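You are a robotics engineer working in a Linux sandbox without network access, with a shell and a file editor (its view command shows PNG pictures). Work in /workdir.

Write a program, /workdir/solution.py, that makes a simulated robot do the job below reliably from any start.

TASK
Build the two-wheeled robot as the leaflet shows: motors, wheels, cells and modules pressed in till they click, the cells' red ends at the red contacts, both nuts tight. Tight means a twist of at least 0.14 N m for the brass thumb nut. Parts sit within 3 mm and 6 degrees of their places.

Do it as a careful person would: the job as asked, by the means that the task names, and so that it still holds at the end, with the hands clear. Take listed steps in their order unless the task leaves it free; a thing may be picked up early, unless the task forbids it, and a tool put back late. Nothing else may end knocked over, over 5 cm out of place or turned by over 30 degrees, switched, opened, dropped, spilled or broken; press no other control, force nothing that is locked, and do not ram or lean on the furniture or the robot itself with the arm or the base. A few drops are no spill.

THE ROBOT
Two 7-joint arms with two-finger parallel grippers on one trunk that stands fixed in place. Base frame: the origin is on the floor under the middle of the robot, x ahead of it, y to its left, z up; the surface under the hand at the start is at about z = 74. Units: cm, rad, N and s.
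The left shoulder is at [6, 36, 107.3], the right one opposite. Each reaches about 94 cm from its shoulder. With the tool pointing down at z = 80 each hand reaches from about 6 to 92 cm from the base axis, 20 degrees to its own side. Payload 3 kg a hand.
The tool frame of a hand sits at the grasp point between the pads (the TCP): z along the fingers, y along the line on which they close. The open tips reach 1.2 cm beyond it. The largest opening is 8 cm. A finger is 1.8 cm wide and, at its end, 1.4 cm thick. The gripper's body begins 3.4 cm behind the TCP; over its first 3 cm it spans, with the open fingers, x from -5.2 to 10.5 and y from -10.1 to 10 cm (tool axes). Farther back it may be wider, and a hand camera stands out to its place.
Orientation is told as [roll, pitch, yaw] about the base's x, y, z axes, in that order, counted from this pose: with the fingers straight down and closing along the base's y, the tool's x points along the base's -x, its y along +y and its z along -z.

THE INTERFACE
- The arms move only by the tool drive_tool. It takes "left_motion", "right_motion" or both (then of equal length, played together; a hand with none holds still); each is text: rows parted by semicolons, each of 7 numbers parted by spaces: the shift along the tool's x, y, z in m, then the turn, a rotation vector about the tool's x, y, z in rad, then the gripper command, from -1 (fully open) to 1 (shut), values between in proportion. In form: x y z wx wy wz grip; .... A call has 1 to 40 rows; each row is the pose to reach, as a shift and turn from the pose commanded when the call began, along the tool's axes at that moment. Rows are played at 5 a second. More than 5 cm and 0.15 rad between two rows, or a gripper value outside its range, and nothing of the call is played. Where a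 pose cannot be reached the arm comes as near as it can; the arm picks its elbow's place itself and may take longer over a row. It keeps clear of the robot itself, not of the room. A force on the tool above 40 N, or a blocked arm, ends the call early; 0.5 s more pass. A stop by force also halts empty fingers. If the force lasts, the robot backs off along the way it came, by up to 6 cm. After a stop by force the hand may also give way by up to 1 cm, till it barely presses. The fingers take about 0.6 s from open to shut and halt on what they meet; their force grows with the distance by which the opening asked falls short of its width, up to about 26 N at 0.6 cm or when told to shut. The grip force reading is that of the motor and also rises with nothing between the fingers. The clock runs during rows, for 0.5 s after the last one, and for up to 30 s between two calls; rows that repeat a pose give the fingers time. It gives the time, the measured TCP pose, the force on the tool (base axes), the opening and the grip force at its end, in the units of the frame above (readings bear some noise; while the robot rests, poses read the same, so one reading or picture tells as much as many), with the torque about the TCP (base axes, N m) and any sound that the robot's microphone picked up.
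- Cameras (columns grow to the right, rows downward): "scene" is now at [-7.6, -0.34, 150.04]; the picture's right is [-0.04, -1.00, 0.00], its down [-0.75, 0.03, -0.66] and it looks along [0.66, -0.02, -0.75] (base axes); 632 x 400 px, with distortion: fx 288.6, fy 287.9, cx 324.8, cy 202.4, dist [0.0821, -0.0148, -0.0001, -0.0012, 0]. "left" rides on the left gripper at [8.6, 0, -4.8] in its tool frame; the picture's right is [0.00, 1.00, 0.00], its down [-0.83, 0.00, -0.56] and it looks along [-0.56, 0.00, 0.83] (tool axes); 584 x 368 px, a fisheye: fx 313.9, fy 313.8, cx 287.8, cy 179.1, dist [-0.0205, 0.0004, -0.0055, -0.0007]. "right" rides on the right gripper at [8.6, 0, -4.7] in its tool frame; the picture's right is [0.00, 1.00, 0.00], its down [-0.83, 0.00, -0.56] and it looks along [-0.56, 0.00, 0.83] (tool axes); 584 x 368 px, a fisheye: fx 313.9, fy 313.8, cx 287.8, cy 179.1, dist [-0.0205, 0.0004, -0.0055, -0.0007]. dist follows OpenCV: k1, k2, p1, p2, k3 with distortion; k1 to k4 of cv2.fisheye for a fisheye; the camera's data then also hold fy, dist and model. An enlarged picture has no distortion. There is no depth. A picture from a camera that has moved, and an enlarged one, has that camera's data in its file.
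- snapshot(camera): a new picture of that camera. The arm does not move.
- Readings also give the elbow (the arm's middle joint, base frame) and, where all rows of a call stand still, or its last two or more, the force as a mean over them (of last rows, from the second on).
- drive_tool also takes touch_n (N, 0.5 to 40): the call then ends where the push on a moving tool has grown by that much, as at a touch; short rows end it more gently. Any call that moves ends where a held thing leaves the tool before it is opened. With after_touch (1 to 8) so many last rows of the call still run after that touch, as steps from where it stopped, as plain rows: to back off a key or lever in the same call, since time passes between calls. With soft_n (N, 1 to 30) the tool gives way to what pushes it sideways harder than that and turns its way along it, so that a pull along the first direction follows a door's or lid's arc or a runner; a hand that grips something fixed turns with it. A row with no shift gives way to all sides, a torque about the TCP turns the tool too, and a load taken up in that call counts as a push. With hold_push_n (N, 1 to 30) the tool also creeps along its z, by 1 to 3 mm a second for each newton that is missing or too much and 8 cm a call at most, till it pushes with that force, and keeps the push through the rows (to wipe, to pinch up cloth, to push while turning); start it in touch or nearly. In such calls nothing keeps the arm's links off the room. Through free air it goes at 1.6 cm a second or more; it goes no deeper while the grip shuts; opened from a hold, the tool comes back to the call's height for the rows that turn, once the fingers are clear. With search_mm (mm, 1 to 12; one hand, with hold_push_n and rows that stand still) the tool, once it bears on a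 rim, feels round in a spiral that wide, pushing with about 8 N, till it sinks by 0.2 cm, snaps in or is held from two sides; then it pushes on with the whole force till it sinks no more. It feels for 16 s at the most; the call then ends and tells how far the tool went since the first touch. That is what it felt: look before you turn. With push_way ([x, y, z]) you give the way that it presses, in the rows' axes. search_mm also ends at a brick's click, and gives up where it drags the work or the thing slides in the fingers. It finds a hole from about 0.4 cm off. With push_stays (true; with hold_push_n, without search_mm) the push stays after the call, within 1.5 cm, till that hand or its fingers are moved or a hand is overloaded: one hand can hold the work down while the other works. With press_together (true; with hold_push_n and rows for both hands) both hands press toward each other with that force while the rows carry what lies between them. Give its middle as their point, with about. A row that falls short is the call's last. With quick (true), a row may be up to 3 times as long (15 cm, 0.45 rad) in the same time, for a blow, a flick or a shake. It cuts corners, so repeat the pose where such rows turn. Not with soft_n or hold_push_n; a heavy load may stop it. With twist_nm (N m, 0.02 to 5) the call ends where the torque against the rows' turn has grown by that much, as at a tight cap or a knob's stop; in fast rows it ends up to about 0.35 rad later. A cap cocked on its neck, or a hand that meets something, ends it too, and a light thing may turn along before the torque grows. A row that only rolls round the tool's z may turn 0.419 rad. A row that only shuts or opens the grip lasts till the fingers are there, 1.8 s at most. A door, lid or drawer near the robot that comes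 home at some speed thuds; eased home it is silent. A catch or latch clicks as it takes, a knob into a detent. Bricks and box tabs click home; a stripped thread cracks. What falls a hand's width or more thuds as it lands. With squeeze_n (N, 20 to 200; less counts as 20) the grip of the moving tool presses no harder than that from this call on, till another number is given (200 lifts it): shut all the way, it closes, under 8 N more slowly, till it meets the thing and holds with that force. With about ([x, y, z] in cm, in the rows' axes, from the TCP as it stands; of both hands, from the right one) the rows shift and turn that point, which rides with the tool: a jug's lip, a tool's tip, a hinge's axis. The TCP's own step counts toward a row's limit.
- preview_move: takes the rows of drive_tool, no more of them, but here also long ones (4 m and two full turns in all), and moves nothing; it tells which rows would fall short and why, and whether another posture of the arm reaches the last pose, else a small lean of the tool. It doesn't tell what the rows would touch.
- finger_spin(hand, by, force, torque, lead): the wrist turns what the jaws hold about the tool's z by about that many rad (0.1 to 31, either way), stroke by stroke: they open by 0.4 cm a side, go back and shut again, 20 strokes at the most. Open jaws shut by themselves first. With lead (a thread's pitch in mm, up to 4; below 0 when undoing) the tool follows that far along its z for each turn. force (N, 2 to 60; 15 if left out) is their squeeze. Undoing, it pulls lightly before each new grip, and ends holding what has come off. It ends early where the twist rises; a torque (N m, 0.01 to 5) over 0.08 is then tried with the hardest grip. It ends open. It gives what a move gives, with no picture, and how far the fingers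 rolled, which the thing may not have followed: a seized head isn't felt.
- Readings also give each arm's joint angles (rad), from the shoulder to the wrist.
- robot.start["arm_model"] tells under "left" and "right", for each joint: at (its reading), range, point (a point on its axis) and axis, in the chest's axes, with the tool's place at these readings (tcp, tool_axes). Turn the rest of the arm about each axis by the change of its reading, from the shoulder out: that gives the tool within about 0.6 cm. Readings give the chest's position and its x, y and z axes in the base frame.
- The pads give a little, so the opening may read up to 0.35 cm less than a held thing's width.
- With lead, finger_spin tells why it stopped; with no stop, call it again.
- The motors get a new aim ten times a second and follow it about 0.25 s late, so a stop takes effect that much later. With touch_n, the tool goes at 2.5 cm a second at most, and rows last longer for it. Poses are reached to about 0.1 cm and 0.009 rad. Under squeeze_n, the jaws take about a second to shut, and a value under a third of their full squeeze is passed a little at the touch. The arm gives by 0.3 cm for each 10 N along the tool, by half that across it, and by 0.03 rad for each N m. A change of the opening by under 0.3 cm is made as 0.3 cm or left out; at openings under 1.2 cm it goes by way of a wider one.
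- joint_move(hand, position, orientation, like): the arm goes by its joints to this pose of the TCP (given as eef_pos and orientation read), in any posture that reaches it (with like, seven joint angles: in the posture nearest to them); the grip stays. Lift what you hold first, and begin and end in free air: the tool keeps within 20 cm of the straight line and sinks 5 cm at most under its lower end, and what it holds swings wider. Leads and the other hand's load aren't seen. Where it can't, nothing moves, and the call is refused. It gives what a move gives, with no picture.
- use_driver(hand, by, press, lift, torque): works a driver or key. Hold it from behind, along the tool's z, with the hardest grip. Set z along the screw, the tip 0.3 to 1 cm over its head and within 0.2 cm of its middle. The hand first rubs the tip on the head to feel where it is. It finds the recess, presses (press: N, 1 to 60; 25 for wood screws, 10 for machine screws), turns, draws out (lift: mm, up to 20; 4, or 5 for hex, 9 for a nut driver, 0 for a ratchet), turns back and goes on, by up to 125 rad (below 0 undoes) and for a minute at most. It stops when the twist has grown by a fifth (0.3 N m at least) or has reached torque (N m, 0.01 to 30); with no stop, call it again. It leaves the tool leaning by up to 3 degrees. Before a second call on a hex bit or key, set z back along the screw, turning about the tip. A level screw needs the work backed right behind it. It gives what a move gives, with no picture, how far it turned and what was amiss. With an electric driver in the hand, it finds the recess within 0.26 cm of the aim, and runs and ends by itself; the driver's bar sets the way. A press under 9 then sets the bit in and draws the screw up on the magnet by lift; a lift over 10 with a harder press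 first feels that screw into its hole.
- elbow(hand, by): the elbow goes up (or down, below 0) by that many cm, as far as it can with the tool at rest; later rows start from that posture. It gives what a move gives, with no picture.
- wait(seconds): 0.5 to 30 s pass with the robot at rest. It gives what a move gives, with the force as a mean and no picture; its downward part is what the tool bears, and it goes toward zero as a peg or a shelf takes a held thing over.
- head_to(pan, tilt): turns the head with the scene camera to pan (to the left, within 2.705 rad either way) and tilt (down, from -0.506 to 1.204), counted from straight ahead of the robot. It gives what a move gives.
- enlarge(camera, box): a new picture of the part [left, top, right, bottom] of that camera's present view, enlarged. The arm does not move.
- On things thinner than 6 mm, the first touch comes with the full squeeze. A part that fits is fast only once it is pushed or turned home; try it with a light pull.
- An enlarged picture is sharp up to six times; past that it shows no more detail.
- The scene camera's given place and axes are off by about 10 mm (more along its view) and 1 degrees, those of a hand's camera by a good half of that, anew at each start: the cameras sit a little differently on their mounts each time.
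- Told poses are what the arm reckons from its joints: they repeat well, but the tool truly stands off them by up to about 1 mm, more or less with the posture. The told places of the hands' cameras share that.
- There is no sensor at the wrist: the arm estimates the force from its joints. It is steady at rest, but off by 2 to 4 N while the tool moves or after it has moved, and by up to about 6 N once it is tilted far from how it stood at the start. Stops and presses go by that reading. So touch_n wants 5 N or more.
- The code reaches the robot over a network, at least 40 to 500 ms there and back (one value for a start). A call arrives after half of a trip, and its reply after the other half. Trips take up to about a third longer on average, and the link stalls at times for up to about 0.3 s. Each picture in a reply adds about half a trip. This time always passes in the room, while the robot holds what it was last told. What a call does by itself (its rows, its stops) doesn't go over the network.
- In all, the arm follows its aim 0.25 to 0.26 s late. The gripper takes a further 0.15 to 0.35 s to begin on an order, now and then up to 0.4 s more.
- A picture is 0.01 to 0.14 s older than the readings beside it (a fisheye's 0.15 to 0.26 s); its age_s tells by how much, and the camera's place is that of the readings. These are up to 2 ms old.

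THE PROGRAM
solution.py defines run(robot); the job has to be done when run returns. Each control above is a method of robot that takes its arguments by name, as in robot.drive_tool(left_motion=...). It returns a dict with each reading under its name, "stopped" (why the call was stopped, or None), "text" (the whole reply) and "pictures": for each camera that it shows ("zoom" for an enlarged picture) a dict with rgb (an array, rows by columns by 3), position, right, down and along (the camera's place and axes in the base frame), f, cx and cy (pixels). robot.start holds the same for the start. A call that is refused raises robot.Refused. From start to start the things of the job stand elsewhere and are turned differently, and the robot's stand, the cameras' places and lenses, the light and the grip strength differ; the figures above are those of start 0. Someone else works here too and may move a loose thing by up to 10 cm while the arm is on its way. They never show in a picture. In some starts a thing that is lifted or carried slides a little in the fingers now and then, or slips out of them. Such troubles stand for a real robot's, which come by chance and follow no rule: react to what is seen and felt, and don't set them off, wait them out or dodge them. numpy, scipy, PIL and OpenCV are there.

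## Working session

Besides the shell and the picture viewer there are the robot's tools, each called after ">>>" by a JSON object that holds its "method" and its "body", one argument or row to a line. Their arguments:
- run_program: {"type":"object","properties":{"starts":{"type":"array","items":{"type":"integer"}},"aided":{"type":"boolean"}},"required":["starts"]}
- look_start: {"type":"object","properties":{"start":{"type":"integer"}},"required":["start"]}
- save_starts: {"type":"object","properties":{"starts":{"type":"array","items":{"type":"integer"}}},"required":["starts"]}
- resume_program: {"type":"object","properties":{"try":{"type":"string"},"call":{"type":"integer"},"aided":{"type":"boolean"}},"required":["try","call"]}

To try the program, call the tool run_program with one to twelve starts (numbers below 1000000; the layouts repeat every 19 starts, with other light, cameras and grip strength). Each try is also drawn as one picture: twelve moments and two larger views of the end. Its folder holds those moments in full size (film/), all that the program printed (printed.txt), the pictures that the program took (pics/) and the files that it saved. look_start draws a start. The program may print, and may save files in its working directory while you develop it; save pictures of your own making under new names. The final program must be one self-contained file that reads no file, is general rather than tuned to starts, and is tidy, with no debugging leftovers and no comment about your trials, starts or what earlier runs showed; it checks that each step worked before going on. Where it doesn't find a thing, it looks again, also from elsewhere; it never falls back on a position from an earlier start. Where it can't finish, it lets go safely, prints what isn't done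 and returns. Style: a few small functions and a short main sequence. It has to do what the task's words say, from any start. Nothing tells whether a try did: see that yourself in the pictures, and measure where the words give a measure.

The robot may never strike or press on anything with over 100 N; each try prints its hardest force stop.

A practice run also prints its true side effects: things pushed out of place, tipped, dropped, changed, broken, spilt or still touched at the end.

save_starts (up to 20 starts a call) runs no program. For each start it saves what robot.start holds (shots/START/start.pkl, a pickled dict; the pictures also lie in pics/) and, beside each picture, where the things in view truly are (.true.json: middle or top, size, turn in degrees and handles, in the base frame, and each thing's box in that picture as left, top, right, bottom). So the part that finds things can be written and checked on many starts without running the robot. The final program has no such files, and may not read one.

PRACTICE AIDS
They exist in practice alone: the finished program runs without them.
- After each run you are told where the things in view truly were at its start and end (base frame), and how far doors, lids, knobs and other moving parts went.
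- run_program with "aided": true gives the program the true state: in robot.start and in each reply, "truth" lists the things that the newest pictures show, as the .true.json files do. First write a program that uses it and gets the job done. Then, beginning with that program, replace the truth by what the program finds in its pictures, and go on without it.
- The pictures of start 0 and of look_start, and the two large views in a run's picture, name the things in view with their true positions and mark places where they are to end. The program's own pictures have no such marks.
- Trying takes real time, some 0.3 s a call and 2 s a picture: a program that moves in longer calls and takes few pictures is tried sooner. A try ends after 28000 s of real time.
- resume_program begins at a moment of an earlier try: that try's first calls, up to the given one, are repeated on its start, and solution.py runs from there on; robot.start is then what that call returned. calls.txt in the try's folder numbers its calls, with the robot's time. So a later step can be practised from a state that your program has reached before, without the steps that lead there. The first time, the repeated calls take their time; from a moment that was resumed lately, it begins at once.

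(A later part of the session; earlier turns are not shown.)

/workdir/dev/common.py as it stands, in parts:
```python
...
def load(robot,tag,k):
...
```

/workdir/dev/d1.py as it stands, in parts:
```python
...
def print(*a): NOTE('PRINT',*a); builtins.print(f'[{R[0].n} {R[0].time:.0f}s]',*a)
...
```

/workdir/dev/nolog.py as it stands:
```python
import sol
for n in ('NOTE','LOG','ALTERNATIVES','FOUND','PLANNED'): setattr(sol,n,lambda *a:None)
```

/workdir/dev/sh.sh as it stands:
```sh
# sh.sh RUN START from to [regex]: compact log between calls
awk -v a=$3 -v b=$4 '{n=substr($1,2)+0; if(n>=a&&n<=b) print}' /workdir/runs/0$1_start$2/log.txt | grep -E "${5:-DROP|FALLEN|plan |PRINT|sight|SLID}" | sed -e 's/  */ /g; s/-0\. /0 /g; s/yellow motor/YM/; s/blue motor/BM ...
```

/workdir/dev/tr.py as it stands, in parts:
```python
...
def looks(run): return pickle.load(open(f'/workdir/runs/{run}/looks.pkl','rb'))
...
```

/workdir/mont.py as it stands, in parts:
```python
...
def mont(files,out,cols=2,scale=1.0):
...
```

>>> {"method": "run_program", "body": {
  "starts": [62,65,104,105,106,107,108,109,110,111,112,113],
  "aided": true
}}

```text
start 62: the program ran to its end; ended at 1458 s after 534 calls; force stops 0; side effects: none; picture: runs/029_start62/film.png
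truly, at the start (base frame, cm): tall spacer middle [78.6, -13.5, 75.4], turned 159.0 degrees; tall spacer middle [57.9, 6.8, 75.4], turned -129.0 degrees; carrier deck middle [70.6, -25.1, 75.7], turned -94.0 degrees; yellow drive motor middle [37.5, 5.3, 75.1], turned -121.0 degrees; drive wheel middle [66.5, 14.0, 77.0], turned 90.0 degrees; blue drive motor middle [56.7, -14.6, 75.1], turned 115.0 degrees; drive wheel middle [66.5, -16.0, 77.0], turned 90.0 degrees; long battery cell middle [40.9, 30.0, 74.9], turned -113.0 degrees; long battery cell middle [46.6, 5.5, 74.9], turned -59.0 degrees; brass thumb nut middle [78.5, 16.6, 74.8], turned -35.0 degrees; brass thumb nut middle [79.1, 30.5, 74.8], turned -104.0 degrees; buzzer module middle [76.1, -7.3, 74.9], turned 43.0 degrees; main controller module middle [38.3, -18.7, 74.6], turned -119.0 degrees; motor driver module middle [45.4, -29.5, 75.0], turned -96.0 degrees; screen module middle [51.4, -22.6, 74.6], turned -54.0 degrees; distance sensor middle [41.4, -4.7, 74.8], turned -60.0 degrees
truly, at the end (base frame, cm): tall spacer middle [56.6, -1.1, 78.5], turned -121.0 degrees; tall spacer middle [62.4, -1.1, 78.5], turned 26.0 degrees; carrier deck middle [59.4, -1.0, 80.4], turned -90.0 degrees; yellow drive motor middle [59.6, 2.4, 78.2], turned -90.0 degrees; drive wheel middle [57.5, 4.5, 78.2], turned 2.0 degrees; blue drive motor middle [59.6, -4.4, 78.2], turned -90.0 degrees; drive wheel middle [57.5, -6.6, 78.2], turned 180.0 degrees; long battery cell middle [67.8, -1.0, 78.0], turned -90.0 degrees; long battery cell middle [64.7, -1.0, 78.0], turned -90.0 degrees; brass thumb nut middle [62.4, -1.0, 80.9], turned -49.0 degrees; brass thumb nut middle [56.6, -1.0, 80.9], turned -113.0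 degrees; buzzer module middle [56.1, -4.2, 81.0], turned -91.0 degrees; main controller module middle [59.5, -1.0, 80.8], turned -90.0 degrees; motor driver module middle [63.8, 1.9, 81.1], turned -90.0 degrees; screen module middle [63.8, -3.9, 80.8], turned -90.0 degrees; distance sensor middle [54.2, -1.0, 81.6], turned -91.0 degrees
[499 1368s] controller: it slipped out of the fingers

start 65: the program ran to its end; ended at 1568 s after 586 calls; force stops 0; side effects: none; picture: runs/029_start65/film.png
truly, at the start (base frame, cm): tall spacer middle [83.3, 22.3, 75.4], turned 98.0 degrees; tall spacer middle [47.6, 28.4, 75.4], turned 26.0 degrees; carrier deck middle [75.5, -22.3, 75.7], turned -99.0 degrees; yellow drive motor middle [56.8, 19.6, 75.1], turned 23.0 degrees; drive wheel middle [71.5, 19.0, 77.0], turned 90.0 degrees; blue drive motor middle [61.7, -6.6, 75.1], turned -142.0 degrees; drive wheel middle [71.5, -11.0, 77.0], turned 90.0 degrees; long battery cell middle [45.4, 15.3, 74.9], turned -144.0 degrees; long battery cell middle [65.9, 13.2, 74.9], turned 172.0 degrees; brass thumb nut middle [73.6, 27.7, 74.8], turned -165.0 degrees; brass thumb nut middle [87.1, 31.5, 74.8], turned 146.0 degrees; buzzer module middle [81.5, 2.4, 74.9], turned 56.0 degrees; main controller module middle [47.0, -30.4, 74.6], turned 53.0 degrees; motor driver module middle [68.8, -31.0, 75.0], turned -123.0 degrees; screen module middle [62.1, -14.6, 74.6], turned 48.0 degrees; distance sensor middle [63.3, 18.6, 74.8], turned 143.0 degrees
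truly, at the end (base frame, cm): tall spacer middle [67.4, 3.9, 78.5], turned 11.0 degrees; tall spacer middle [61.6, 4.0, 78.5], turned -55.0 degrees; carrier deck middle [64.3, 3.9, 80.4], turned -90.0 degrees; yellow drive motor middle [64.6, 7.4, 78.2], turned -90.0 degrees; drive wheel middle [62.5, 9.5, 78.2], turned 3.0 degrees; blue drive motor middle [64.6, 0.6, 78.2], turned -90.0 degrees; drive wheel middle [62.5, -1.6, 78.2], turned 179.0 degrees; long battery cell middle [69.7, 4.0, 78.0], turned -90.0 degrees; long battery cell middle [72.8, 4.0, 78.0], turned -90.0 degrees; brass thumb nut middle [61.6, 4.0, 80.9], turned -171.0 degrees; brass thumb nut middle [67.4, 4.0, 80.9], turned 138.0 degrees; buzzer module middle [61.0, 0.8, 81.0], turned -90.0 degrees; main controller module middle [64.4, 3.9, 80.8], turned -90.0 degrees; motor driver module middle [68.8, 6.9, 81.1], turned -90.0 degrees; screen module middle [68.7, 1.1, 80.8], turned -91.0 degrees; distance sensor middle [59.2, 4.0, 81.6], turned -91.0 degrees
[358 904s] nut: it slipped out of the fingers
[516 1401s] sensor: it slipped out of the fingers

start 104: the program ran to its end; ended at 1598 s after 615 calls; force stops 0; side effects: none; picture: runs/029_start104/film.png
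truly, at the start (base frame, cm): tall spacer middle [79.9, 24.5, 75.4], turned 50.0 degrees; tall spacer middle [72.9, 14.0, 75.4], turned 18.0 degrees; carrier deck middle [80.0, -31.5, 75.7], turned -90.0 degrees; yellow drive motor middle [65.1, 8.2, 75.1], turned -178.0 degrees; drive wheel middle [76.5, 9.0, 77.0], turned 90.0 degrees; blue drive motor middle [66.3, -17.5, 75.1], turned -25.0 degrees; drive wheel middle [76.5, -21.0, 77.0], turned 90.0 degrees; long battery cell middle [44.7, 7.0, 74.9], turned 109.0 degrees; long battery cell middle [67.3, 18.5, 75.2], turned -90.0 degrees; brass thumb nut middle [79.1, 2.4, 74.8], turned -145.0 degrees; brass thumb nut middle [78.2, 14.7, 74.8], turned 77.0 degrees; buzzer module middle [82.3, -15.8, 74.9], turned -119.0 degrees; main controller module middle [66.6, -28.5, 74.6], turned 67.0 degrees; motor driver module middle [75.2, -40.5, 75.0], turned -26.0 degrees; screen module middle [59.4, -28.0, 74.6], turned -14.0 degrees; distance sensor middle [52.7, -35.3, 74.8], turned 128.0 degrees
truly, at the end (base frame, cm): tall spacer middle [66.6, -6.1, 78.5], turned -27.0 degrees; tall spacer middle [72.3, -6.0, 78.5], turned -62.0 degrees; carrier deck middle [69.3, -6.1, 80.4], turned -90.0 degrees; yellow drive motor middle [69.6, -2.6, 78.2], turned -90.0 degrees; drive wheel middle [67.5, -0.5, 78.2], turned 1.0 degrees; blue drive motor middle [69.6, -9.4, 78.2], turned -90.0 degrees; drive wheel middle [67.5, -11.6, 78.2], turned 177.0 degrees; long battery cell middle [74.7, -6.0, 78.0], turned -90.0 degrees; long battery cell middle [77.8, -6.0, 78.0], turned -90.0 degrees; brass thumb nut middle [72.4, -6.0, 80.9], turned -68.0 degrees; brass thumb nut middle [66.6, -6.0, 80.9], turned 68.0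 degrees; buzzer module middle [66.0, -9.2, 81.0], turned -90.0 degrees; main controller module middle [69.4, -6.1, 80.8], turned -90.0 degrees; motor driver module middle [73.8, -3.1, 81.1], turned -90.0 degrees; screen module middle [73.7, -8.9, 80.8], turned -90.0 degrees; distance sensor middle [64.2, -6.0, 81.6], turned -90.0 degrees
[319 684s] deck: it slipped out of the fingers

start 105: the program ran to its end; ended at 1548 s after 570 calls; force stops 1, the hardest at 40 N; side effects: none; picture: runs/029_start105/film.png
truly, at the start (base frame, cm): tall spacer middle [79.6, 15.1, 75.4], turned -10.0 degrees; tall spacer middle [53.5, 9.8, 75.4], turned -109.0 degrees; carrier deck middle [72.8, -30.1, 75.5], turned -91.0 degrees; yellow drive motor middle [43.2, -6.8, 75.1], turned -131.0 degrees; drive wheel middle [66.5, 9.0, 77.0], turned 90.0 degrees; blue drive motor middle [58.8, -13.9, 75.1], turned 78.0 degrees; drive wheel middle [66.5, -21.0, 77.0], turned 90.0 degrees; long battery cell middle [52.7, 18.5, 75.2], turned -90.0 degrees; long battery cell middle [57.3, 18.5, 75.2], turned -90.0 degrees; brass thumb nut middle [61.3, 23.8, 74.8], turned 58.0 degrees; brass thumb nut middle [70.8, 24.5, 74.8], turned -93.0 degrees; buzzer module middle [81.2, -15.8, 74.9], turned -19.0 degrees; main controller module middle [39.0, -22.0, 74.6], turned 169.0 degrees; motor driver module middle [59.7, -35.9, 75.0], turned 168.0 degrees; screen module middle [59.0, -25.5, 74.6], turned -74.0 degrees; distance sensor middle [42.6, -13.7, 74.8], turned -173.0 degrees
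truly, at the end (base frame, cm): tall spacer middle [56.5, -6.0, 78.5], turned -87.0 degrees; tall spacer middle [62.3, -6.0, 78.5], turned -166.0 degrees; carrier deck middle [59.3, -6.0, 80.4], turned -90.0 degrees; yellow drive motor middle [59.6, -2.6, 78.2], turned -90.0 degrees; drive wheel middle [57.5, -0.4, 78.2], turned 1.0 degrees; blue drive motor middle [59.6, -9.4, 78.2], turned -90.0 degrees; drive wheel middle [57.4, -11.5, 78.2], turned 178.0 degrees; long battery cell middle [64.7, -6.0, 78.0], turned -90.0 degrees; long battery cell middle [67.8, -6.0, 78.0], turned -90.0 degrees; brass thumb nut middle [62.4, -6.0, 80.9], turned 46.0 degrees; brass thumb nut middle [56.6, -6.0, 80.9], turned -107.0 degrees; buzzer module middle [56.0, -9.2, 81.0], turned -90.0 degrees; main controller module middle [59.4, -6.0, 80.8], turned -90.0 degrees; motor driver module middle [63.8, -3.0, 81.1], turned -90.0 degrees; screen module middle [63.7, -8.8, 80.8], turned -90.0 degrees; distance sensor middle [54.2, -6.0, 81.6], turned -91.0 degrees
[77 198s] blue motor: it is not where it was
[113 293s] wheel: it is not where it was

start 106: the program ran to its end; ended at 1454 s after 606 calls; force stops 0; side effects: none; picture: runs/029_start106/film.png
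truly, at the start (base frame, cm): tall spacer middle [76.7, 29.4, 75.4], turned -33.0 degrees; tall spacer middle [42.3, 9.3, 75.4], turned -169.0 degrees; carrier deck middle [70.7, -26.7, 75.7], turned -88.0 degrees; yellow drive motor middle [52.4, 11.2, 75.1], turned 165.0 degrees; drive wheel middle [66.5, 14.0, 77.0], turned 90.0 degrees; blue drive motor middle [47.8, -0.5, 75.1], turned 147.0 degrees; drive wheel middle [66.5, -16.0, 77.0], turned 90.0 degrees; long battery cell middle [39.6, 17.6, 74.9], turned 18.0 degrees; long battery cell middle [45.1, 33.5, 74.9], turned 152.0 degrees; brass thumb nut middle [82.2, 24.8, 74.8], turned 108.0 degrees; brass thumb nut middle [68.7, 29.5, 74.8], turned -12.0 degrees; buzzer module middle [65.2, 6.3, 74.9], turned -168.0 degrees; main controller module middle [50.4, -27.5, 74.6], turned 19.0 degrees; motor driver module middle [51.2, -15.5, 75.0], turned 120.0 degrees; screen module middle [60.0, -17.3, 74.6], turned 32.0 degrees; distance sensor middle [30.3, -24.5, 74.8], turned 110.0 degrees
truly, at the end (base frame, cm): tall spacer middle [56.6, -1.0, 78.5], turned -105.0 degrees; tall spacer middle [62.3, -1.0, 78.5], turned 113.0 degrees; carrier deck middle [59.4, -1.0, 80.4], turned -90.0 degrees; yellow drive motor middle [59.6, 2.4, 78.2], turned -90.0 degrees; drive wheel middle [57.5, 4.6, 78.2], turned 1.0 degrees; blue drive motor middle [59.6, -4.4, 78.2], turned -90.0 degrees; drive wheel middle [57.5, -6.5, 78.2], turned 10.0 degrees; long battery cell middle [67.8, -1.0, 78.0], turned -90.0 degrees; long battery cell middle [64.7, -1.0, 78.0], turned -90.0 degrees; brass thumb nut middle [62.4, -1.0, 80.9], turned 178.0 degrees; brass thumb nut middle [56.6, -1.0, 80.9], turned -27.0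 degrees; buzzer module middle [56.1, -4.2, 81.0], turned -90.0 degrees; main controller module middle [59.5, -1.0, 80.8], turned -90.0 degrees; motor driver module middle [63.8, 2.0, 81.1], turned -90.0 degrees; screen module middle [63.8, -3.8, 80.8], turned -90.0 degrees; distance sensor middle [54.2, -1.0, 81.6], turned -90.0 degrees
[125 258s] wheel: it slipped out of the fingers
[200 403s] cell: it slipped out of the fingers

start 107: the program ran to its end; ended at 2570 s after 986 calls; force stops 0; side effects: none; picture: runs/029_start107/film.png
truly, at the start (base frame, cm): tall spacer middle [51.4, 14.2, 75.4], turned 180.0 degrees; tall spacer middle [71.6, 2.6, 75.4], turned 166.0 degrees; carrier deck middle [75.0, -33.7, 75.7], turned -84.0 degrees; yellow drive motor middle [49.0, -7.7, 75.1], turned -163.0 degrees; drive wheel middle [71.5, 9.0, 77.0], turned 90.0 degrees; blue drive motor middle [53.4, -24.1, 75.1], turned 123.0 degrees; drive wheel middle [71.5, -21.0, 77.0], turned 90.0 degrees; long battery cell middle [46.0, 21.0, 74.9], turned 22.0 degrees; long battery cell middle [64.3, 10.1, 74.9], turned -131.0 degrees; brass thumb nut middle [82.3, 9.2, 74.8], turned -40.0 degrees; brass thumb nut middle [74.5, 15.4, 74.8], turned -113.0 degrees; buzzer module middle [83.1, -8.3, 74.9], turned -21.0 degrees; main controller module middle [41.6, -36.1, 74.6], turned -30.0 degrees; motor driver module middle [62.4, -35.4, 75.0], turned 10.0 degrees; screen module middle [73.3, -14.3, 74.6], turned -83.0 degrees; distance sensor middle [61.0, -16.7, 74.8], turned 147.0 degrees
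truly, at the end (base frame, cm): tall spacer middle [61.6, -5.9, 78.5], turned 129.0 degrees; tall spacer middle [67.4, -6.0, 78.5], turned -171.0 degrees; carrier deck middle [64.5, -5.9, 80.4], turned -89.0 degrees; yellow drive motor middle [64.6, -2.5, 78.2], turned -90.0 degrees; drive wheel middle [62.5, -0.4, 78.2], turned 4.0 degrees; blue drive motor middle [64.6, -9.3, 78.2], turned -90.0 degrees; drive wheel middle [62.5, -11.5, 78.2], turned 1.0 degrees; long battery cell middle [69.7, -5.9, 78.0], turned -90.0 degrees; long battery cell middle [72.8, -5.9, 78.0], turned -90.0 degrees; brass thumb nut middle [61.6, -5.9, 80.9], turned -70.0 degrees; brass thumb nut middle [67.4, -5.9, 80.9], turned 71.0 degrees; buzzer module middle [61.2, -9.9, 81.4], turned -89.0 degrees; main controller module middle [41.6, -36.1, 74.6], turned -30.0 degrees; motor driver module middle [68.8, -2.9, 81.1], turned -89.0 degrees; screen module middle [68.9, -8.7, 80.8], turned -89.0 degrees; distance sensor middle [61.0, -16.7, 74.8], turned 147.0 degrees
[277 509s] nut: it slipped out of the fingers
[315 612s] nut: it slipped out of the fingers
[344 681s] nut: it is not where it was
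[435 1029s] nut: it leaves no hand room to take it
[457 1078s] nut: it leaves no hand room to take it
[479 1128s] nut: it is not where it was
[661 1644s] buzzer: it does not sit in its place
[815 2128s] buzzer: it is not found
[830 2156s] buzzer: it leaves no hand room to take it
[968 2536s] buzzer: it is not found
[983 2562s] Stopped: the buzzer leaves no hand room to take it. Not done: buzzer, sensor, controller.

start 108: the program ran to its end; ended at 1332 s after 551 calls; force stops 0; side effects: none; picture: runs/029_start108/film.png
truly, at the start (base frame, cm): tall spacer middle [71.7, 19.9, 75.4], turned 143.0 degrees; tall spacer middle [72.2, 8.7, 75.4], turned -14.0 degrees; carrier deck middle [75.0, -27.1, 75.7], turned -78.0 degrees; yellow drive motor middle [54.0, 8.1, 75.1], turned -127.0 degrees; drive wheel middle [71.5, 14.0, 77.0], turned 90.0 degrees; blue drive motor middle [63.3, -12.5, 75.1], turned -128.0 degrees; drive wheel middle [71.5, -16.0, 77.0], turned 90.0 degrees; long battery cell middle [57.7, 23.5, 75.2], turned -90.0 degrees; long battery cell middle [71.4, 24.1, 74.9], turned -6.0 degrees; brass thumb nut middle [78.4, 17.4, 74.8], turned -62.0 degrees; brass thumb nut middle [82.8, 25.1, 74.8], turned -81.0 degrees; buzzer module middle [77.1, -8.7, 74.9], turned 54.0 degrees; main controller module middle [47.7, -30.7, 74.6], turned 1.0 degrees; motor driver module middle [58.5, -19.1, 75.0], turned 76.0 degrees; screen module middle [54.6, -12.3, 74.6], turned 142.0 degrees; distance sensor middle [47.8, -12.7, 74.8], turned -35.0 degrees
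truly, at the end (base frame, cm): tall spacer middle [61.6, -1.0, 78.5], turned 69.0 degrees; tall spacer middle [67.3, -1.1, 78.5], turned -83.0 degrees; carrier deck middle [64.3, -1.1, 80.4], turned -90.0 degrees; yellow drive motor middle [64.6, 2.4, 78.2], turned -90.0 degrees; drive wheel middle [62.5, 4.5, 78.2], turned 1.0 degrees; blue drive motor middle [64.6, -4.4, 78.2], turned -90.0 degrees; drive wheel middle [62.5, -6.6, 78.2], turned 168.0 degrees; long battery cell middle [72.8, -1.0, 78.0], turned -90.0 degrees; long battery cell middle [69.7, -1.0, 78.0], turned -89.0 degrees; brass thumb nut middle [67.4, -1.0, 80.9], turned -83.0 degrees; brass thumb nut middle [61.6, -1.0, 80.9], turned -163.0 degrees; buzzer module middle [61.0, -4.2, 81.0], turned -90.0 degrees; main controller module middle [64.4, -1.1, 80.8], turned -90.0 degrees; motor driver module middle [68.7, 1.9, 81.1], turned -90.0 degrees; screen module middle [68.7, -3.9, 80.8], turned -91.0 degrees; distance sensor middle [59.1, -1.0, 81.6], turned -91.0 degrees

start 109: the program ran to its end; ended at 1488 s after 596 calls; force stops 0; side effects: none; picture: runs/029_start109/film.png
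truly, at the start (base frame, cm): tall spacer middle [47.6, 4.0, 75.4], turned -139.0 degrees; tall spacer middle [38.4, 27.0, 75.4], turned -143.0 degrees; carrier deck middle [72.1, -20.6, 75.5], turned -89.0 degrees; yellow drive motor middle [51.6, 15.7, 75.1], turned 64.0 degrees; drive wheel middle [71.5, 19.0, 77.0], turned 90.0 degrees; blue drive motor middle [51.5, -7.8, 75.1], turned -58.0 degrees; drive wheel middle [71.5, -11.0, 77.0], turned 90.0 degrees; long battery cell middle [41.3, 21.9, 74.9], turned 18.0 degrees; long battery cell middle [79.0, 14.7, 74.9], turned -4.0 degrees; brass thumb nut middle [80.3, 8.5, 74.8], turned -85.0 degrees; brass thumb nut middle [68.4, 24.7, 74.8], turned -119.0 degrees; buzzer module middle [82.2, 0.5, 74.9], turned 51.0 degrees; main controller module middle [57.3, -26.7, 74.6], turned 148.0 degrees; motor driver module middle [66.0, -29.1, 75.0], turned -161.0 degrees; screen module middle [51.2, -15.1, 74.6], turned -165.0 degrees; distance sensor middle [84.0, -30.2, 74.8], turned 100.0 degrees
truly, at the end (base frame, cm): tall spacer middle [61.6, 4.0, 78.5], turned -62.0 degrees; tall spacer middle [67.4, 4.0, 78.5], turned -74.0 degrees; carrier deck middle [64.4, 3.9, 80.4], turned -90.0 degrees; yellow drive motor middle [64.6, 7.4, 78.2], turned -90.0 degrees; drive wheel middle [62.5, 9.5, 78.2], turned 179.0 degrees; blue drive motor middle [64.6, 0.6, 78.2], turned -90.0 degrees; drive wheel middle [62.5, -1.6, 78.2], turned 177.0 degrees; long battery cell middle [69.7, 4.0, 78.0], turned -90.0 degrees; long battery cell middle [72.8, 4.0, 78.0], turned -90.0 degrees; brass thumb nut middle [67.4, 4.0, 80.9], turned 51.0 degrees; brass thumb nut middle [61.6, 4.0, 80.9], turned -127.0 degrees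; buzzer module middle [61.1, 0.7, 81.0], turned -90.0 degrees; main controller module middle [64.5, 3.9, 80.8], turned -91.0 degrees; motor driver module middle [68.8, 6.9, 81.1], turned -90.0 degrees; screen module middle [68.8, 1.1, 80.8], turned -91.0 degrees; distance sensor middle [59.2, 4.0, 81.6], turned -90.0 degrees
[191 400s] cell: it slipped out of the fingers

start 110: the program ran to its end; ended at 1282 s after 531 calls; force stops 0; side effects: none; picture: runs/029_start110/film.png
truly, at the start (base frame, cm): tall spacer middle [51.3, -21.2, 75.4], turned 108.0 degrees; tall spacer middle [78.1, -14.2, 75.4], turned 58.0 degrees; carrier deck middle [74.5, -36.6, 75.7], turned -92.0 degrees; yellow drive motor middle [51.4, -0.3, 75.1], turned -171.0 degrees; drive wheel middle [71.5, 4.0, 77.0], turned 90.0 degrees; blue drive motor middle [48.1, -26.3, 75.1], turned -66.0 degrees; drive wheel middle [71.5, -26.0, 77.0], turned 90.0 degrees; long battery cell middle [45.6, 14.6, 74.9], turned 176.0 degrees; long battery cell middle [63.2, 5.0, 74.9], turned -165.0 degrees; brass thumb nut middle [74.4, -1.7, 74.8], turned 46.0 degrees; brass thumb nut middle [73.3, 17.5, 74.8], turned -83.0 degrees; buzzer module middle [80.8, -19.9, 74.9], turned -25.0 degrees; main controller module middle [48.1, -34.4, 74.6], turned 22.0 degrees; motor driver module middle [50.1, -49.1, 75.0], turned 63.0 degrees; screen module middle [60.8, -26.4, 74.6], turned -67.0 degrees; distance sensor middle [57.7, -19.5, 74.8], turned -6.0 degrees
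truly, at the end (base frame, cm): tall spacer middle [61.6, -11.1, 78.5], turned -174.0 degrees; tall spacer middle [67.4, -11.1, 78.5], turned 140.0 degrees; carrier deck middle [64.4, -11.0, 80.4], turned -90.0 degrees; yellow drive motor middle [64.6, -7.6, 78.2], turned -90.0 degrees; drive wheel middle [62.5, -5.5, 78.2], turned 6.0 degrees; blue drive motor middle [64.6, -14.4, 78.2], turned -90.0 degrees; drive wheel middle [62.5, -16.6, 78.2], turned 2.0 degrees; long battery cell middle [69.7, -11.0, 78.0], turned -90.0 degrees; long battery cell middle [72.8, -11.0, 78.0], turned -90.0 degrees; brass thumb nut middle [67.4, -11.0, 80.9], turned 132.0 degrees; brass thumb nut middle [61.6, -11.0, 80.9], turned -85.0 degrees; buzzer module middle [61.1, -14.2, 81.0], turned -91.0 degrees; main controller module middle [64.5, -11.0, 80.8], turned -90.0 degrees; motor driver module middle [68.8, -8.0, 81.1], turned -90.0 degrees; screen module middle [68.8, -13.8, 80.8], turned -91.0 degrees; distance sensor middle [59.2, -11.0, 81.6], turned -91.0 degrees
[85 176s] blue motor: it is not where it was

start 111: the program ran to its end; ended at 1393 s after 555 calls; force stops 0; side effects: none; picture: runs/029_start111/film.png
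truly, at the start (base frame, cm): tall spacer middle [78.1, -16.0, 75.4], turned -60.0 degrees; tall spacer middle [53.1, 5.0, 75.4], turned 137.0 degrees; carrier deck middle [76.1, -31.0, 75.4], turned -83.0 degrees; yellow drive motor middle [45.5, 5.6, 75.1], turned 132.0 degrees; drive wheel middle [71.5, 14.0, 77.0], turned 90.0 degrees; blue drive motor middle [50.6, -10.1, 75.1], turned -9.0 degrees; drive wheel middle [71.5, -16.0, 77.0], turned 90.0 degrees; long battery cell middle [51.8, 22.9, 74.9], turned -101.0 degrees; long battery cell middle [59.0, 15.1, 74.9], turned 24.0 degrees; brass thumb nut middle [81.5, 17.3, 74.8], turned -174.0 degrees; brass thumb nut middle [74.2, 7.9, 74.8], turned 30.0 degrees; buzzer module middle [81.5, -6.8, 74.9], turned 47.0 degrees; main controller module middle [47.8, -23.3, 74.6], turned 56.0 degrees; motor driver module middle [64.0, -31.7, 75.0], turned 171.0 degrees; screen module middle [62.8, -18.9, 74.6], turned 138.0 degrees; distance sensor middle [59.4, -10.8, 74.8], turned -128.0 degrees
truly, at the end (base frame, cm): tall spacer middle [67.3, -1.0, 78.5], turned 14.0 degrees; tall spacer middle [61.5, -1.0, 78.5], turned 58.0 degrees; carrier deck middle [64.3, -1.0, 80.4], turned -90.0 degrees; yellow drive motor middle [64.6, 2.4, 78.2], turned -90.0 degrees; drive wheel middle [62.5, 4.5, 78.2], turned 179.0 degrees; blue drive motor middle [64.6, -4.4, 78.2], turned -90.0 degrees; drive wheel middle [62.5, -6.6, 78.2], turned 5.0 degrees; long battery cell middle [69.7, -1.0, 78.0], turned -90.0 degrees; long battery cell middle [72.8, -1.0, 78.0], turned -90.0 degrees; brass thumb nut middle [61.6, -1.0, 80.9], turned 174.0 degrees; brass thumb nut middle [67.4, -1.0, 80.9], turned 111.0 degrees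; buzzer module middle [61.0, -4.2, 81.0], turned -90.0 degrees; main controller module middle [64.4, -1.0, 80.8], turned -90.0 degrees; motor driver module middle [68.7, 2.0, 81.1], turned -90.0 degrees; screen module middle [68.7, -3.8, 80.8], turned -90.0 degrees; distance sensor middle [59.1, -1.0, 81.6], turned -90.0 degrees

start 112: the program ran to its end; ended at 1329 s after 556 calls; force stops 0; side effects: none; picture: runs/029_start112/film.png
truly, at the start (base frame, cm): tall spacer middle [45.6, 23.1, 75.4], turned -132.0 degrees; tall spacer middle [76.3, 41.3, 75.4], turned -107.0 degrees; carrier deck middle [71.0, -15.9, 75.7], turned -90.0 degrees; yellow drive motor middle [57.6, 20.9, 75.1], turned -136.0 degrees; drive wheel middle [66.5, 24.0, 77.0], turned 90.0 degrees; blue drive motor middle [53.0, -1.7, 75.1], turned 35.0 degrees; drive wheel middle [66.5, -6.0, 77.0], turned 90.0 degrees; long battery cell middle [52.7, 33.5, 75.2], turned -90.0 degrees; long battery cell middle [56.6, 41.9, 74.9], turned 169.0 degrees; brass thumb nut middle [78.1, 23.7, 74.8], turned 115.0 degrees; brass thumb nut middle [72.2, 30.8, 74.8], turned -32.0 degrees; buzzer module middle [71.7, 0.5, 74.9], turned -113.0 degrees; main controller module middle [38.5, -11.6, 74.6], turned 92.0 degrees; motor driver module middle [55.7, -17.7, 75.0], turned 49.0 degrees; screen module middle [47.3, -11.1, 74.6], turned -99.0 degrees; distance sensor middle [47.0, 14.5, 74.8], turned 75.0 degrees
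truly, at the end (base frame, cm): tall spacer middle [62.5, 9.0, 78.5], turned 150.0 degrees; tall spacer middle [56.7, 9.0, 78.5], turned 169.0 degrees; carrier deck middle [59.5, 9.0, 80.4], turned -90.0 degrees; yellow drive motor middle [59.6, 12.5, 78.2], turned -90.0 degrees; drive wheel middle [57.5, 14.6, 78.2], turned 1.0 degrees; blue drive motor middle [59.6, 5.7, 78.2], turned -90.0 degrees; drive wheel middle [57.5, 3.5, 78.2], turned 179.0 degrees; long battery cell middle [67.8, 9.1, 78.0], turned -90.0 degrees; long battery cell middle [64.7, 9.1, 78.0], turned -90.0 degrees; brass thumb nut middle [62.4, 9.1, 80.9], turned 100.0 degrees; brass thumb nut middle [56.6, 9.1, 80.9], turned -40.0 degrees; buzzer module middle [56.2, 5.9, 81.0], turned -90.0 degrees; main controller module middle [59.6, 9.0, 80.8], turned -90.0 degrees; motor driver module middle [63.9, 12.0, 81.1], turned -90.0 degrees; screen module middle [63.9, 6.2, 80.8], turned -91.0 degrees; distance sensor middle [54.3, 9.1, 81.6], turned -90.0 degrees

start 113: the program ran to its end; ended at 1543 s after 575 calls; force stops 0; side effects: none; picture: runs/029_start113/film.png
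truly, at the start (base frame, cm): tall spacer middle [66.9, 17.9, 75.4], turned -68.0 degrees; tall spacer middle [72.0, 31.0, 75.4], turned -3.0 degrees; carrier deck middle [71.3, -20.7, 75.5], turned -67.0 degrees; yellow drive motor middle [52.1, 20.3, 75.1], turned -132.0 degrees; drive wheel middle [66.5, 24.0, 77.0], turned 90.0 degrees; blue drive motor middle [53.9, -7.0, 75.1], turned 68.0 degrees; drive wheel middle [66.5, -6.0, 77.0], turned 90.0 degrees; long battery cell middle [42.3, 23.0, 74.9], turned -173.0 degrees; long battery cell middle [57.3, 33.5, 75.2], turned -90.0 degrees; brass thumb nut middle [75.3, 22.1, 74.8], turned 68.0 degrees; brass thumb nut middle [66.0, 42.2, 74.8], turned -23.0 degrees; buzzer module middle [65.7, -0.2, 74.9], turned -109.0 degrees; main controller module middle [54.5, -32.7, 74.6], turned -72.0 degrees; motor driver module middle [46.6, -9.6, 75.0], turned -116.0 degrees; screen module middle [58.8, -15.7, 74.6], turned 25.0 degrees; distance sensor middle [81.9, -12.9, 74.8], turned 88.0 degrees
truly, at the end (base frame, cm): tall spacer middle [62.4, 9.0, 78.5], turned -22.0 degrees; tall spacer middle [56.7, 9.0, 78.5], turned -77.0 degrees; carrier deck middle [59.4, 9.0, 80.4], turned -90.0 degrees; yellow drive motor middle [59.6, 12.4, 78.2], turned -90.0 degrees; drive wheel middle [57.5, 14.5, 78.2], turned 0.0 degrees; blue drive motor middle [59.6, 5.6, 78.2], turned -90.0 degrees; drive wheel middle [57.5, 3.4, 78.2], turned 0.0 degrees; long battery cell middle [64.7, 9.0, 78.0], turned -90.0 degrees; long battery cell middle [67.8, 9.0, 78.0], turned -90.0 degrees; brass thumb nut middle [62.4, 9.0, 80.9], turned 62.0 degrees; brass thumb nut middle [56.6, 9.0, 80.9], turned -32.0 degrees; buzzer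 module middle [56.1, 5.8, 81.0], turned -90.0 degrees; main controller module middle [59.5, 9.0, 80.8], turned -90.0 degrees; motor driver module middle [63.8, 12.0, 81.1], turned -90.0 degrees; screen module middle [63.8, 6.2, 80.8], turned -90.0 degrees; distance sensor middle [54.3, 9.0, 81.6], turned -90.0 degrees
[504 1371s] sensor: it is not where it was
```

```bash
cd /workdir; bash dev/sh.sh 29 107 630 720 '.' 260
```

```text
[631] sight buzzer [-0.01 -0.1 -0.02 -0.02 0.02 -2.39] 0.66
[641] meas buzzer [0.08 -0.04 0 0 0.01 0 ] seen 0.60 sup 188
[643] meas buzzer [-0.03 0.04 -0.02 -0.05 0 -0.03] seen 0.51 sup 157
[648] {'touch_n': 8} pos [61.12, -8.78, 82.34] F [-1.1, 0.1, 2.1] w 1.68 | touch8 | 
[648] short 0.23890880485755428
[649] {'touch_n': 22} pos [61.19, -8.64, 82.63] F [-0.1, -0.5, 0.4] w 1.68 | touch10 | 
[652] meas buzzer [-0.16 -0.01 0.01 0. -0.03 -0.01] seen 0.10 sup 41
[652] check buzzer [-0.24 0.02 0.01 -0.03 -0.02 -0.79] 0.1 False
[654] meas buzzer [-0.2 -0.15 -0.38 1.92 0.98 0.1 ] seen 0.17 sup 50
[654] check buzzer [-0.31 -0.18 -0.39 1.86 0.92 -0.64] 0.17 False
[656] meas buzzer [-0.05 -0.63 0.03 6.91 -4.54 0.08] seen 0.17 sup 67
[656] check buzzer [-0.15 -0.6 0.01 6.91 -4.51 -0.73] 0.17 False
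[657] meas buzzer [-0.06 -0.62 -0.01 5.73 -3.7 0.04] seen 0.18 sup 72
[657] check buzzer [-0.15 -0.6 -0.04 5.71 -3.68 -0.77] 0.18 False
[659] meas buzzer [-0.12 -0.21 -0.46 -1.43 -1.42 0.12] seen 0.17 sup 50
[659] check buzzer [-0.23 -0.22 -0.46 -1.49 -1.5 -0.62] 0.17 False
[661] meas buzzer [-0.04 -0.61 -0.05 5.61 -3.47 0.09] seen 0.16 sup 64
[661] check buzzer [-0.12 -0.57 -0.08 5.59 -3.43 -0.7 ] 0.16 False
[661] PRINT buzzer: it does not sit in its place
[665] meas buzzer [0.32 -0.47 0.43 3.17 3.36 0.11] seen 0.20 sup 51
[665] check buzzer [0.23 -0.5 0.44 3.09 3.32 -0.61] 0.2 False
[667] meas buzzer [-0.22 -0.2 -0.52 0.47 18.66 -0.28] seen 0.20 sup 72
[667] check buzzer [-0.3 -0.19 -0.53 0.33 18.62 -0.99] 0.2 False
[669] meas buzzer [-0.04 -0.58 0.01 7.08 -4.79 0.33] seen 0.17 sup 71
[669] check buzzer [-0.14 -0.58 -0.02 7.08 -4.76 -0.49] 0.17 False
[677] FALLEN buzzer [-5.38 -8.35 -2.53] up [-0.2 0.11 -0.97] yaw -100 seen 0.15 q 0.17 truth [-5.22 -3.89 4.32] tilt 76 yaw -89.0
[683] FALLEN buzzer [-8.17 0.58 3.01] up [-0.86 -0.08 -0.5 ] yaw -150 seen 0.17 q -0.65 truth [-5.22 -3.89 4.32] tilt 76 yaw -89.0
[697] FALLEN buzzer [7.29 -4.04 -2.6 ] up [0.98 0.19 0.07] yaw -166 seen 0.00 q -1.39 truth [-5.22 -3.89 4.32] tilt 76 yaw -89.0
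[705] FALLEN buzzer [-3.91 -5.61 -1.88] up [-0.98 -0.14 0.11] yaw 165 seen 0.00 q -0.72 truth [-5.22 -3.89 4.32] tilt 76 yaw -89.0
[711] FALLEN buzzer [-7.83 0.2 1.87] up [0.13 0.06 0.99] yaw -29 seen 0.16 q -0.83 truth [-5.22 -3.89 4.32] tilt 76 yaw -89.0
```

```bash
cd /workdir; bash dev/sh.sh 29 107 610 650 '.' 260; bash dev/sh.sh 29 107 720 990 'FALLEN|PRINT|plan' 200; cat mont.py; ls dev; ls runs/029_start107/pics | sed -n '1,3p'
```

```text
[618] meas driver [0. -0.07 -0.07 0.04 -0.01 0.02] seen 0.61 sup 539
[621] meas driver [0.04 0.01 0.03 0.01 0. 0.01] seen 0.58 sup 450
[626] {'touch_n': 8} pos [68.76, -3.03, 81.75] F [0.8, 1.4, 2.2] w 2.3 | touch8 | 
[626] short 0.12830178649262258
[627] {'touch_n': 22} pos [68.76, -3.01, 81.63] F [4.6, 3.0, 0.8] w 2.3 | touch13 | heard: snap
[629] STEP 13 buzzer at call 629
[629] plan buzzer [16.66 -2.29 -2.13] [0. 0 1.] gc 0.0 right cost 6.7 direct w 1.8 leans 30 30
[631] sight buzzer [-0.01 -0.1 -0.02 -0.02 0.02 -2.39] 0.66
[641] meas buzzer [0.08 -0.04 0 0 0.01 0 ] seen 0.60 sup 188
[643] meas buzzer [-0.03 0.04 -0.02 -0.05 0 -0.03] seen 0.51 sup 157
[648] {'touch_n': 8} pos [61.12, -8.78, 82.34] F [-1.1, 0.1, 2.1] w 1.68 | touch8 | 
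[648] short 0.23890880485755428
[649] {'touch_n': 22} pos [61.19, -8.64, 82.63] F [-0.1, -0.5, 0.4] w 1.68 | touch10 | 
[727] FALLEN buzzer [-8.1 -1.65 -2.13] up [-0.77 0.15 0.62] yaw -58 seen 0.00 q -2.45 truth [-5.22 -3.89 4.32] tilt 76 yaw -89.0
[749] FALLEN buzzer [-8.1 0.63 -2.83] up [-0.76 0.38 0.52] yaw -27 seen 0.00 q -2.28 truth [-5.11 -3.98 4.23] tilt 76 yaw -89.0
[773] FALLEN buzzer [7.54 4.1 -3.05] up [-0.07 0.06 1. ] yaw -1 seen 0.00 q -1.36 truth [-5.11 -3.98 4.23] tilt 76 yaw -89.0
[800] FALLEN buzzer [6.34 -15.06 -1.76] up [-0.54 0. -0.84] yaw -164 seen 0.27 q -0.17 truth [-5.22 -3.89 4.32] tilt 76 yaw -89.0
[813] FALLEN buzzer [6.47 15.07 -1.77] up [-0.59 0.05 -0.81] yaw 162 seen 0.32 q 0.16 truth [-5.11 -3.98 4.23] tilt 76 yaw -89.0
[815] PRINT buzzer: it is not found
[830] PRINT buzzer: it leaves no hand room to take it
[866] FALLEN buzzer [-4.67 -7.81 -2.13] up [-1. -0.1 0. ] yaw 156 seen 0.00 q -0.00 truth [-5.22 -3.89 4.32] tilt 76 yaw -89.0
[875] FALLEN buzzer [-5.19 5.7 -2.38] up [-0.85 -0.44 0.29] yaw -47 seen 0.06 q -0.24 truth [-5.11 -3.98 4.23] tilt 76 yaw -89.0
[900] FALLEN buzzer [-5.67 -8.37 -2.86] up [-0.94 -0.16 0.3 ] yaw -137 seen 0.17 q 0.19 truth [-5.22 -3.89 4.32] tilt 76 yaw -89.0
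[929] FALLEN buzzer [-4.08 21.69 -2.19] up [-0.95 0.28 -0.14] yaw 116 seen 0.36 q 0.05 truth [-5.11 -3.98 4.23] tilt 76 yaw -89.0
[952] FALLEN buzzer [-6.74 25.33 -0.76] up [-0.09 0.18 0.98] yaw 156 seen 0.02 q -1.72 truth [-5.11 -3.98 4.23] tilt 76 yaw -89.0
[968] PRINT buzzer: it is not found
[983] PRINT Stopped: the buzzer leaves no hand room to take it. Not done: buzzer, sensor, controller.
import sys, cv2, numpy as np
def mont(files,out,cols=2,scale=1.0):
    ims=[cv2.imread(f) if isinstance(f,str) else f for f in files]
    ims=[cv2.resize(i,None,fx=scale,fy=scale,interpolation=cv2.INTER_CUBIC if scale>1 else cv2.INTER_AREA) for i in ims]
    h=max(i.shape[0] for i in ims); w=max(i.shape[1] for i in ims)
    rows=(len(ims)+cols-1)//cols
    M=np.zeros((rows*h,cols*w,3),np.uint8)
    for k,i in enumerate(ims):
        M[k//cols*h:k//cols*h+i.shape[0],k%cols*w:k%cols*w+i.shape[1]]=i
    cv2.imwrite(out,M)
if __name__=='__main__':
    mont(sys.argv[4:],sys.argv[1],int(sys.argv[2]),float(sys.argv[3]))
__pycache__
cal0.npy
calL.npy
calR.npy
cap1.pkl
cap2.pkl
cfg.py
common.py
d1.py
devfit.py
f_cal.py
f_chassis.py
f_fix.py
f_fix2.py
f_parts.py
hook.py
kin.py
leaflets.pkl
lg.py
lib0.py
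nolog.py
p1.py
p2.py
p3.py
replay.py
sh.py
sh.sh
shapes.py
show.py
slips.py
sol.py
st
sv.py
t.py
t1.py
t10.py
t11.py
t12.py
t13.py
t14.py
t15.py
t16.py
t17.py
t18.py
t19.py
t2.py
t5.py
t6.py
t7.py
t8.py
t9.py
t_find.py
t_plan.py
t_scene.py
t_why.py
tr.py
tri.py
vis.py
x1.py
x2.py
x3.py
x4.py
x5.py
000_left.json
000_left.png
000_right.json
```

```bash
cd /workdir; ls runs/029_start107/pics | grep -E '^(64[0-9]|65[0-9]|63[0-9]|66[0-9])' | grep png | tr '\n' ' '; ls runs/029_start107/pics | wc -l; ls runs/029_start107/pics | tail -5; cat dev/show.py
```

```text
642_zoom.png 645_zoom.png 651_zoom.png 657_zoom.png 667_zoom.png 576
993_zoom.png
995_zoom.json
995_zoom.png
997_zoom.json
997_zoom.png
from tr import *
import glob
def loadfits(run): return pickle.load(open(glob.glob(f'/workdir/runs/{int(run):03d}_*/fits.pkl')[0],'rb'))
def shape_of(n): return CHASSIS if n=='chassis' else FIXTURES if n=='fix' else SHAPES[n] if n in SHAPES else Shape(*finger_solids(n))
def view_of(f): return View(dict(rgb=f['rgb'],f=f['f'],cx=f['c'][0],cy=f['c'][1]),f['cam'],128.)
def others_of(f): return [(shape_of(n),T) for n,T in f['others']]
def draw(f):
    img=overlay(view_of(f),[(shape_of(f['name']),f['T'])],others_of(f)); cv2.putText(img,f"{f['name']} {f['call']}",(5,20),0,0.7,(0,255,255),2); return img
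if __name__=='__main__':
    F=loadfits(sys.argv[1]); k=[int(a) for a in sys.argv[2:]]
    mont([draw(F[i]) for i in k],'/workdir/v/a.png',4 if len(k)!=6 else 3,0.65 if len(k)>3 else 0.8)
```

```bash
cd /workdir; python - <<'E'
import pickle,glob,os
L=pickle.load(open('runs/029_start107/looks.pkl','rb'))['looks']
P=sorted(glob.glob('runs/029_start107/pics/*_zoom.png'),key=lambda p:int(os.path.basename(p).split('_')[0]))
print(len(L),len(P))
sel=[i for i,l in enumerate(L) if 630<l['call']<662]
print([(L[i]['call'],L[i]['by'],os.path.basename(P[i+1])) for i in sel])
from mont import mont
mont([P[i+1] for i in sel][:8],'v/a.png',4,0.62)
E
sed -n 1,40p dev/tr.py
```

```text
284 285
[(631, 'sight', '691_zoom.png'), (641, 'measure', '701_zoom.png'), (643, 'measure', '703_zoom.png'), (652, 'measure', '712_zoom.png'), (654, 'measure', '714_zoom.png'), (656, 'measure', '716_zoom.png'), (657, 'measure', '717_zoom.png'), (659, 'measure', '720_zoom.png'), (661, 'measure', '722_zoom.png')]
from sol import *
import nolog
import pickle,json,sys,time
sys.path.insert(0,'/workdir')
from mont import mont
np.set_printoptions(precision=3,suppress=True,linewidth=200)
def start(s): return pickle.load(open(f'/workdir/shots/{s}/start.pkl','rb'))
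def things(s): return json.load(open(f'/workdir/shots/{s}/pics/000_scene.true.json'))['things']
def centre(s):
    w=[t['centre'] for t in things(s) if t['name']=='drive wheel']
    return np.array([w[0][0]-5,(w[0][1]+w[1][1])/2,77.03])
src=open('/workdir/dev/x1.py').read(); exec(src[src.index('def truth_pose'):src.index('def keep')])
class Fake:
    def __init__(s,st): s.start=st
def bench_of(s):
    b=Bench(Fake(start(s))); C=centre(s)
    for a in b.arms: a.frame=pose(C)
    b.parts=[Part(*truth_pose(t,C)) for t in things(s)]
    return b
def bench_of(s):
    b=Bench(Fake(start(s))); C=centre(s)
    for a in b.arms: a.frame=pose(C)
    b.parts=[Part(*truth_pose(t,C)) for t in things(s)]; b.leaflet=pickle.load(open('/workdir/dev/leaflets.pkl','rb'))[s]
    return b
def looks(run): return pickle.load(open(f'/workdir/runs/{run}/looks.pkl','rb'))
def view_of(run,L):
    import glob
    files=sorted(glob.glob(f'/workdir/runs/{run}/pics/*_zoom.png'),key=lambda f:int(f.split('/')[-1].split('_')[0]))
    all_=looks(run)['looks']; k=[l['call'] for l in all_].index(L['call']); f=files[len(files)-len(all_)+k]
    return View(dict(rgb=cv2.imread(f)[:,:,::-1],f=L['f'],cx=L['c'][0],cy=L['c'][1]),L['T'],L['white'])
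def look_at(run,call):
    L=[l for l in looks(run)['looks'] if l['call']==call][0]; return L,view_of(run,L)
def things_at(L,but=None,base=True): return [(CHASSIS,HERE),(FIXTURES,HERE)][0 if base else 1:]+[(SHAPES[k],T) for i,(k,T,p) in enumerate(L['parts']) if i!=but]+[(Shape(*finger_solids(L['width'])),L['hand'])]
def bench_at(run,k,rep=None):
    S=pickle.load(open(f'/workdir/runs/{run}/st_{k}.pkl','rb')); st=dict(rep or start(int(run.split('start')[-1])%19)); st['arm_model']=S['model']
    st['pictures']={s:a['lens'] for s,a in zip(('left','right'),S['arms'])}
    b=Bench(Fake(st)); b.leaflet=S['leaflet']
    for a,d in zip(b.arms,S['arms']):
        a.__dict__.update(d)
        if a.side==S['working']: b.working=a
```

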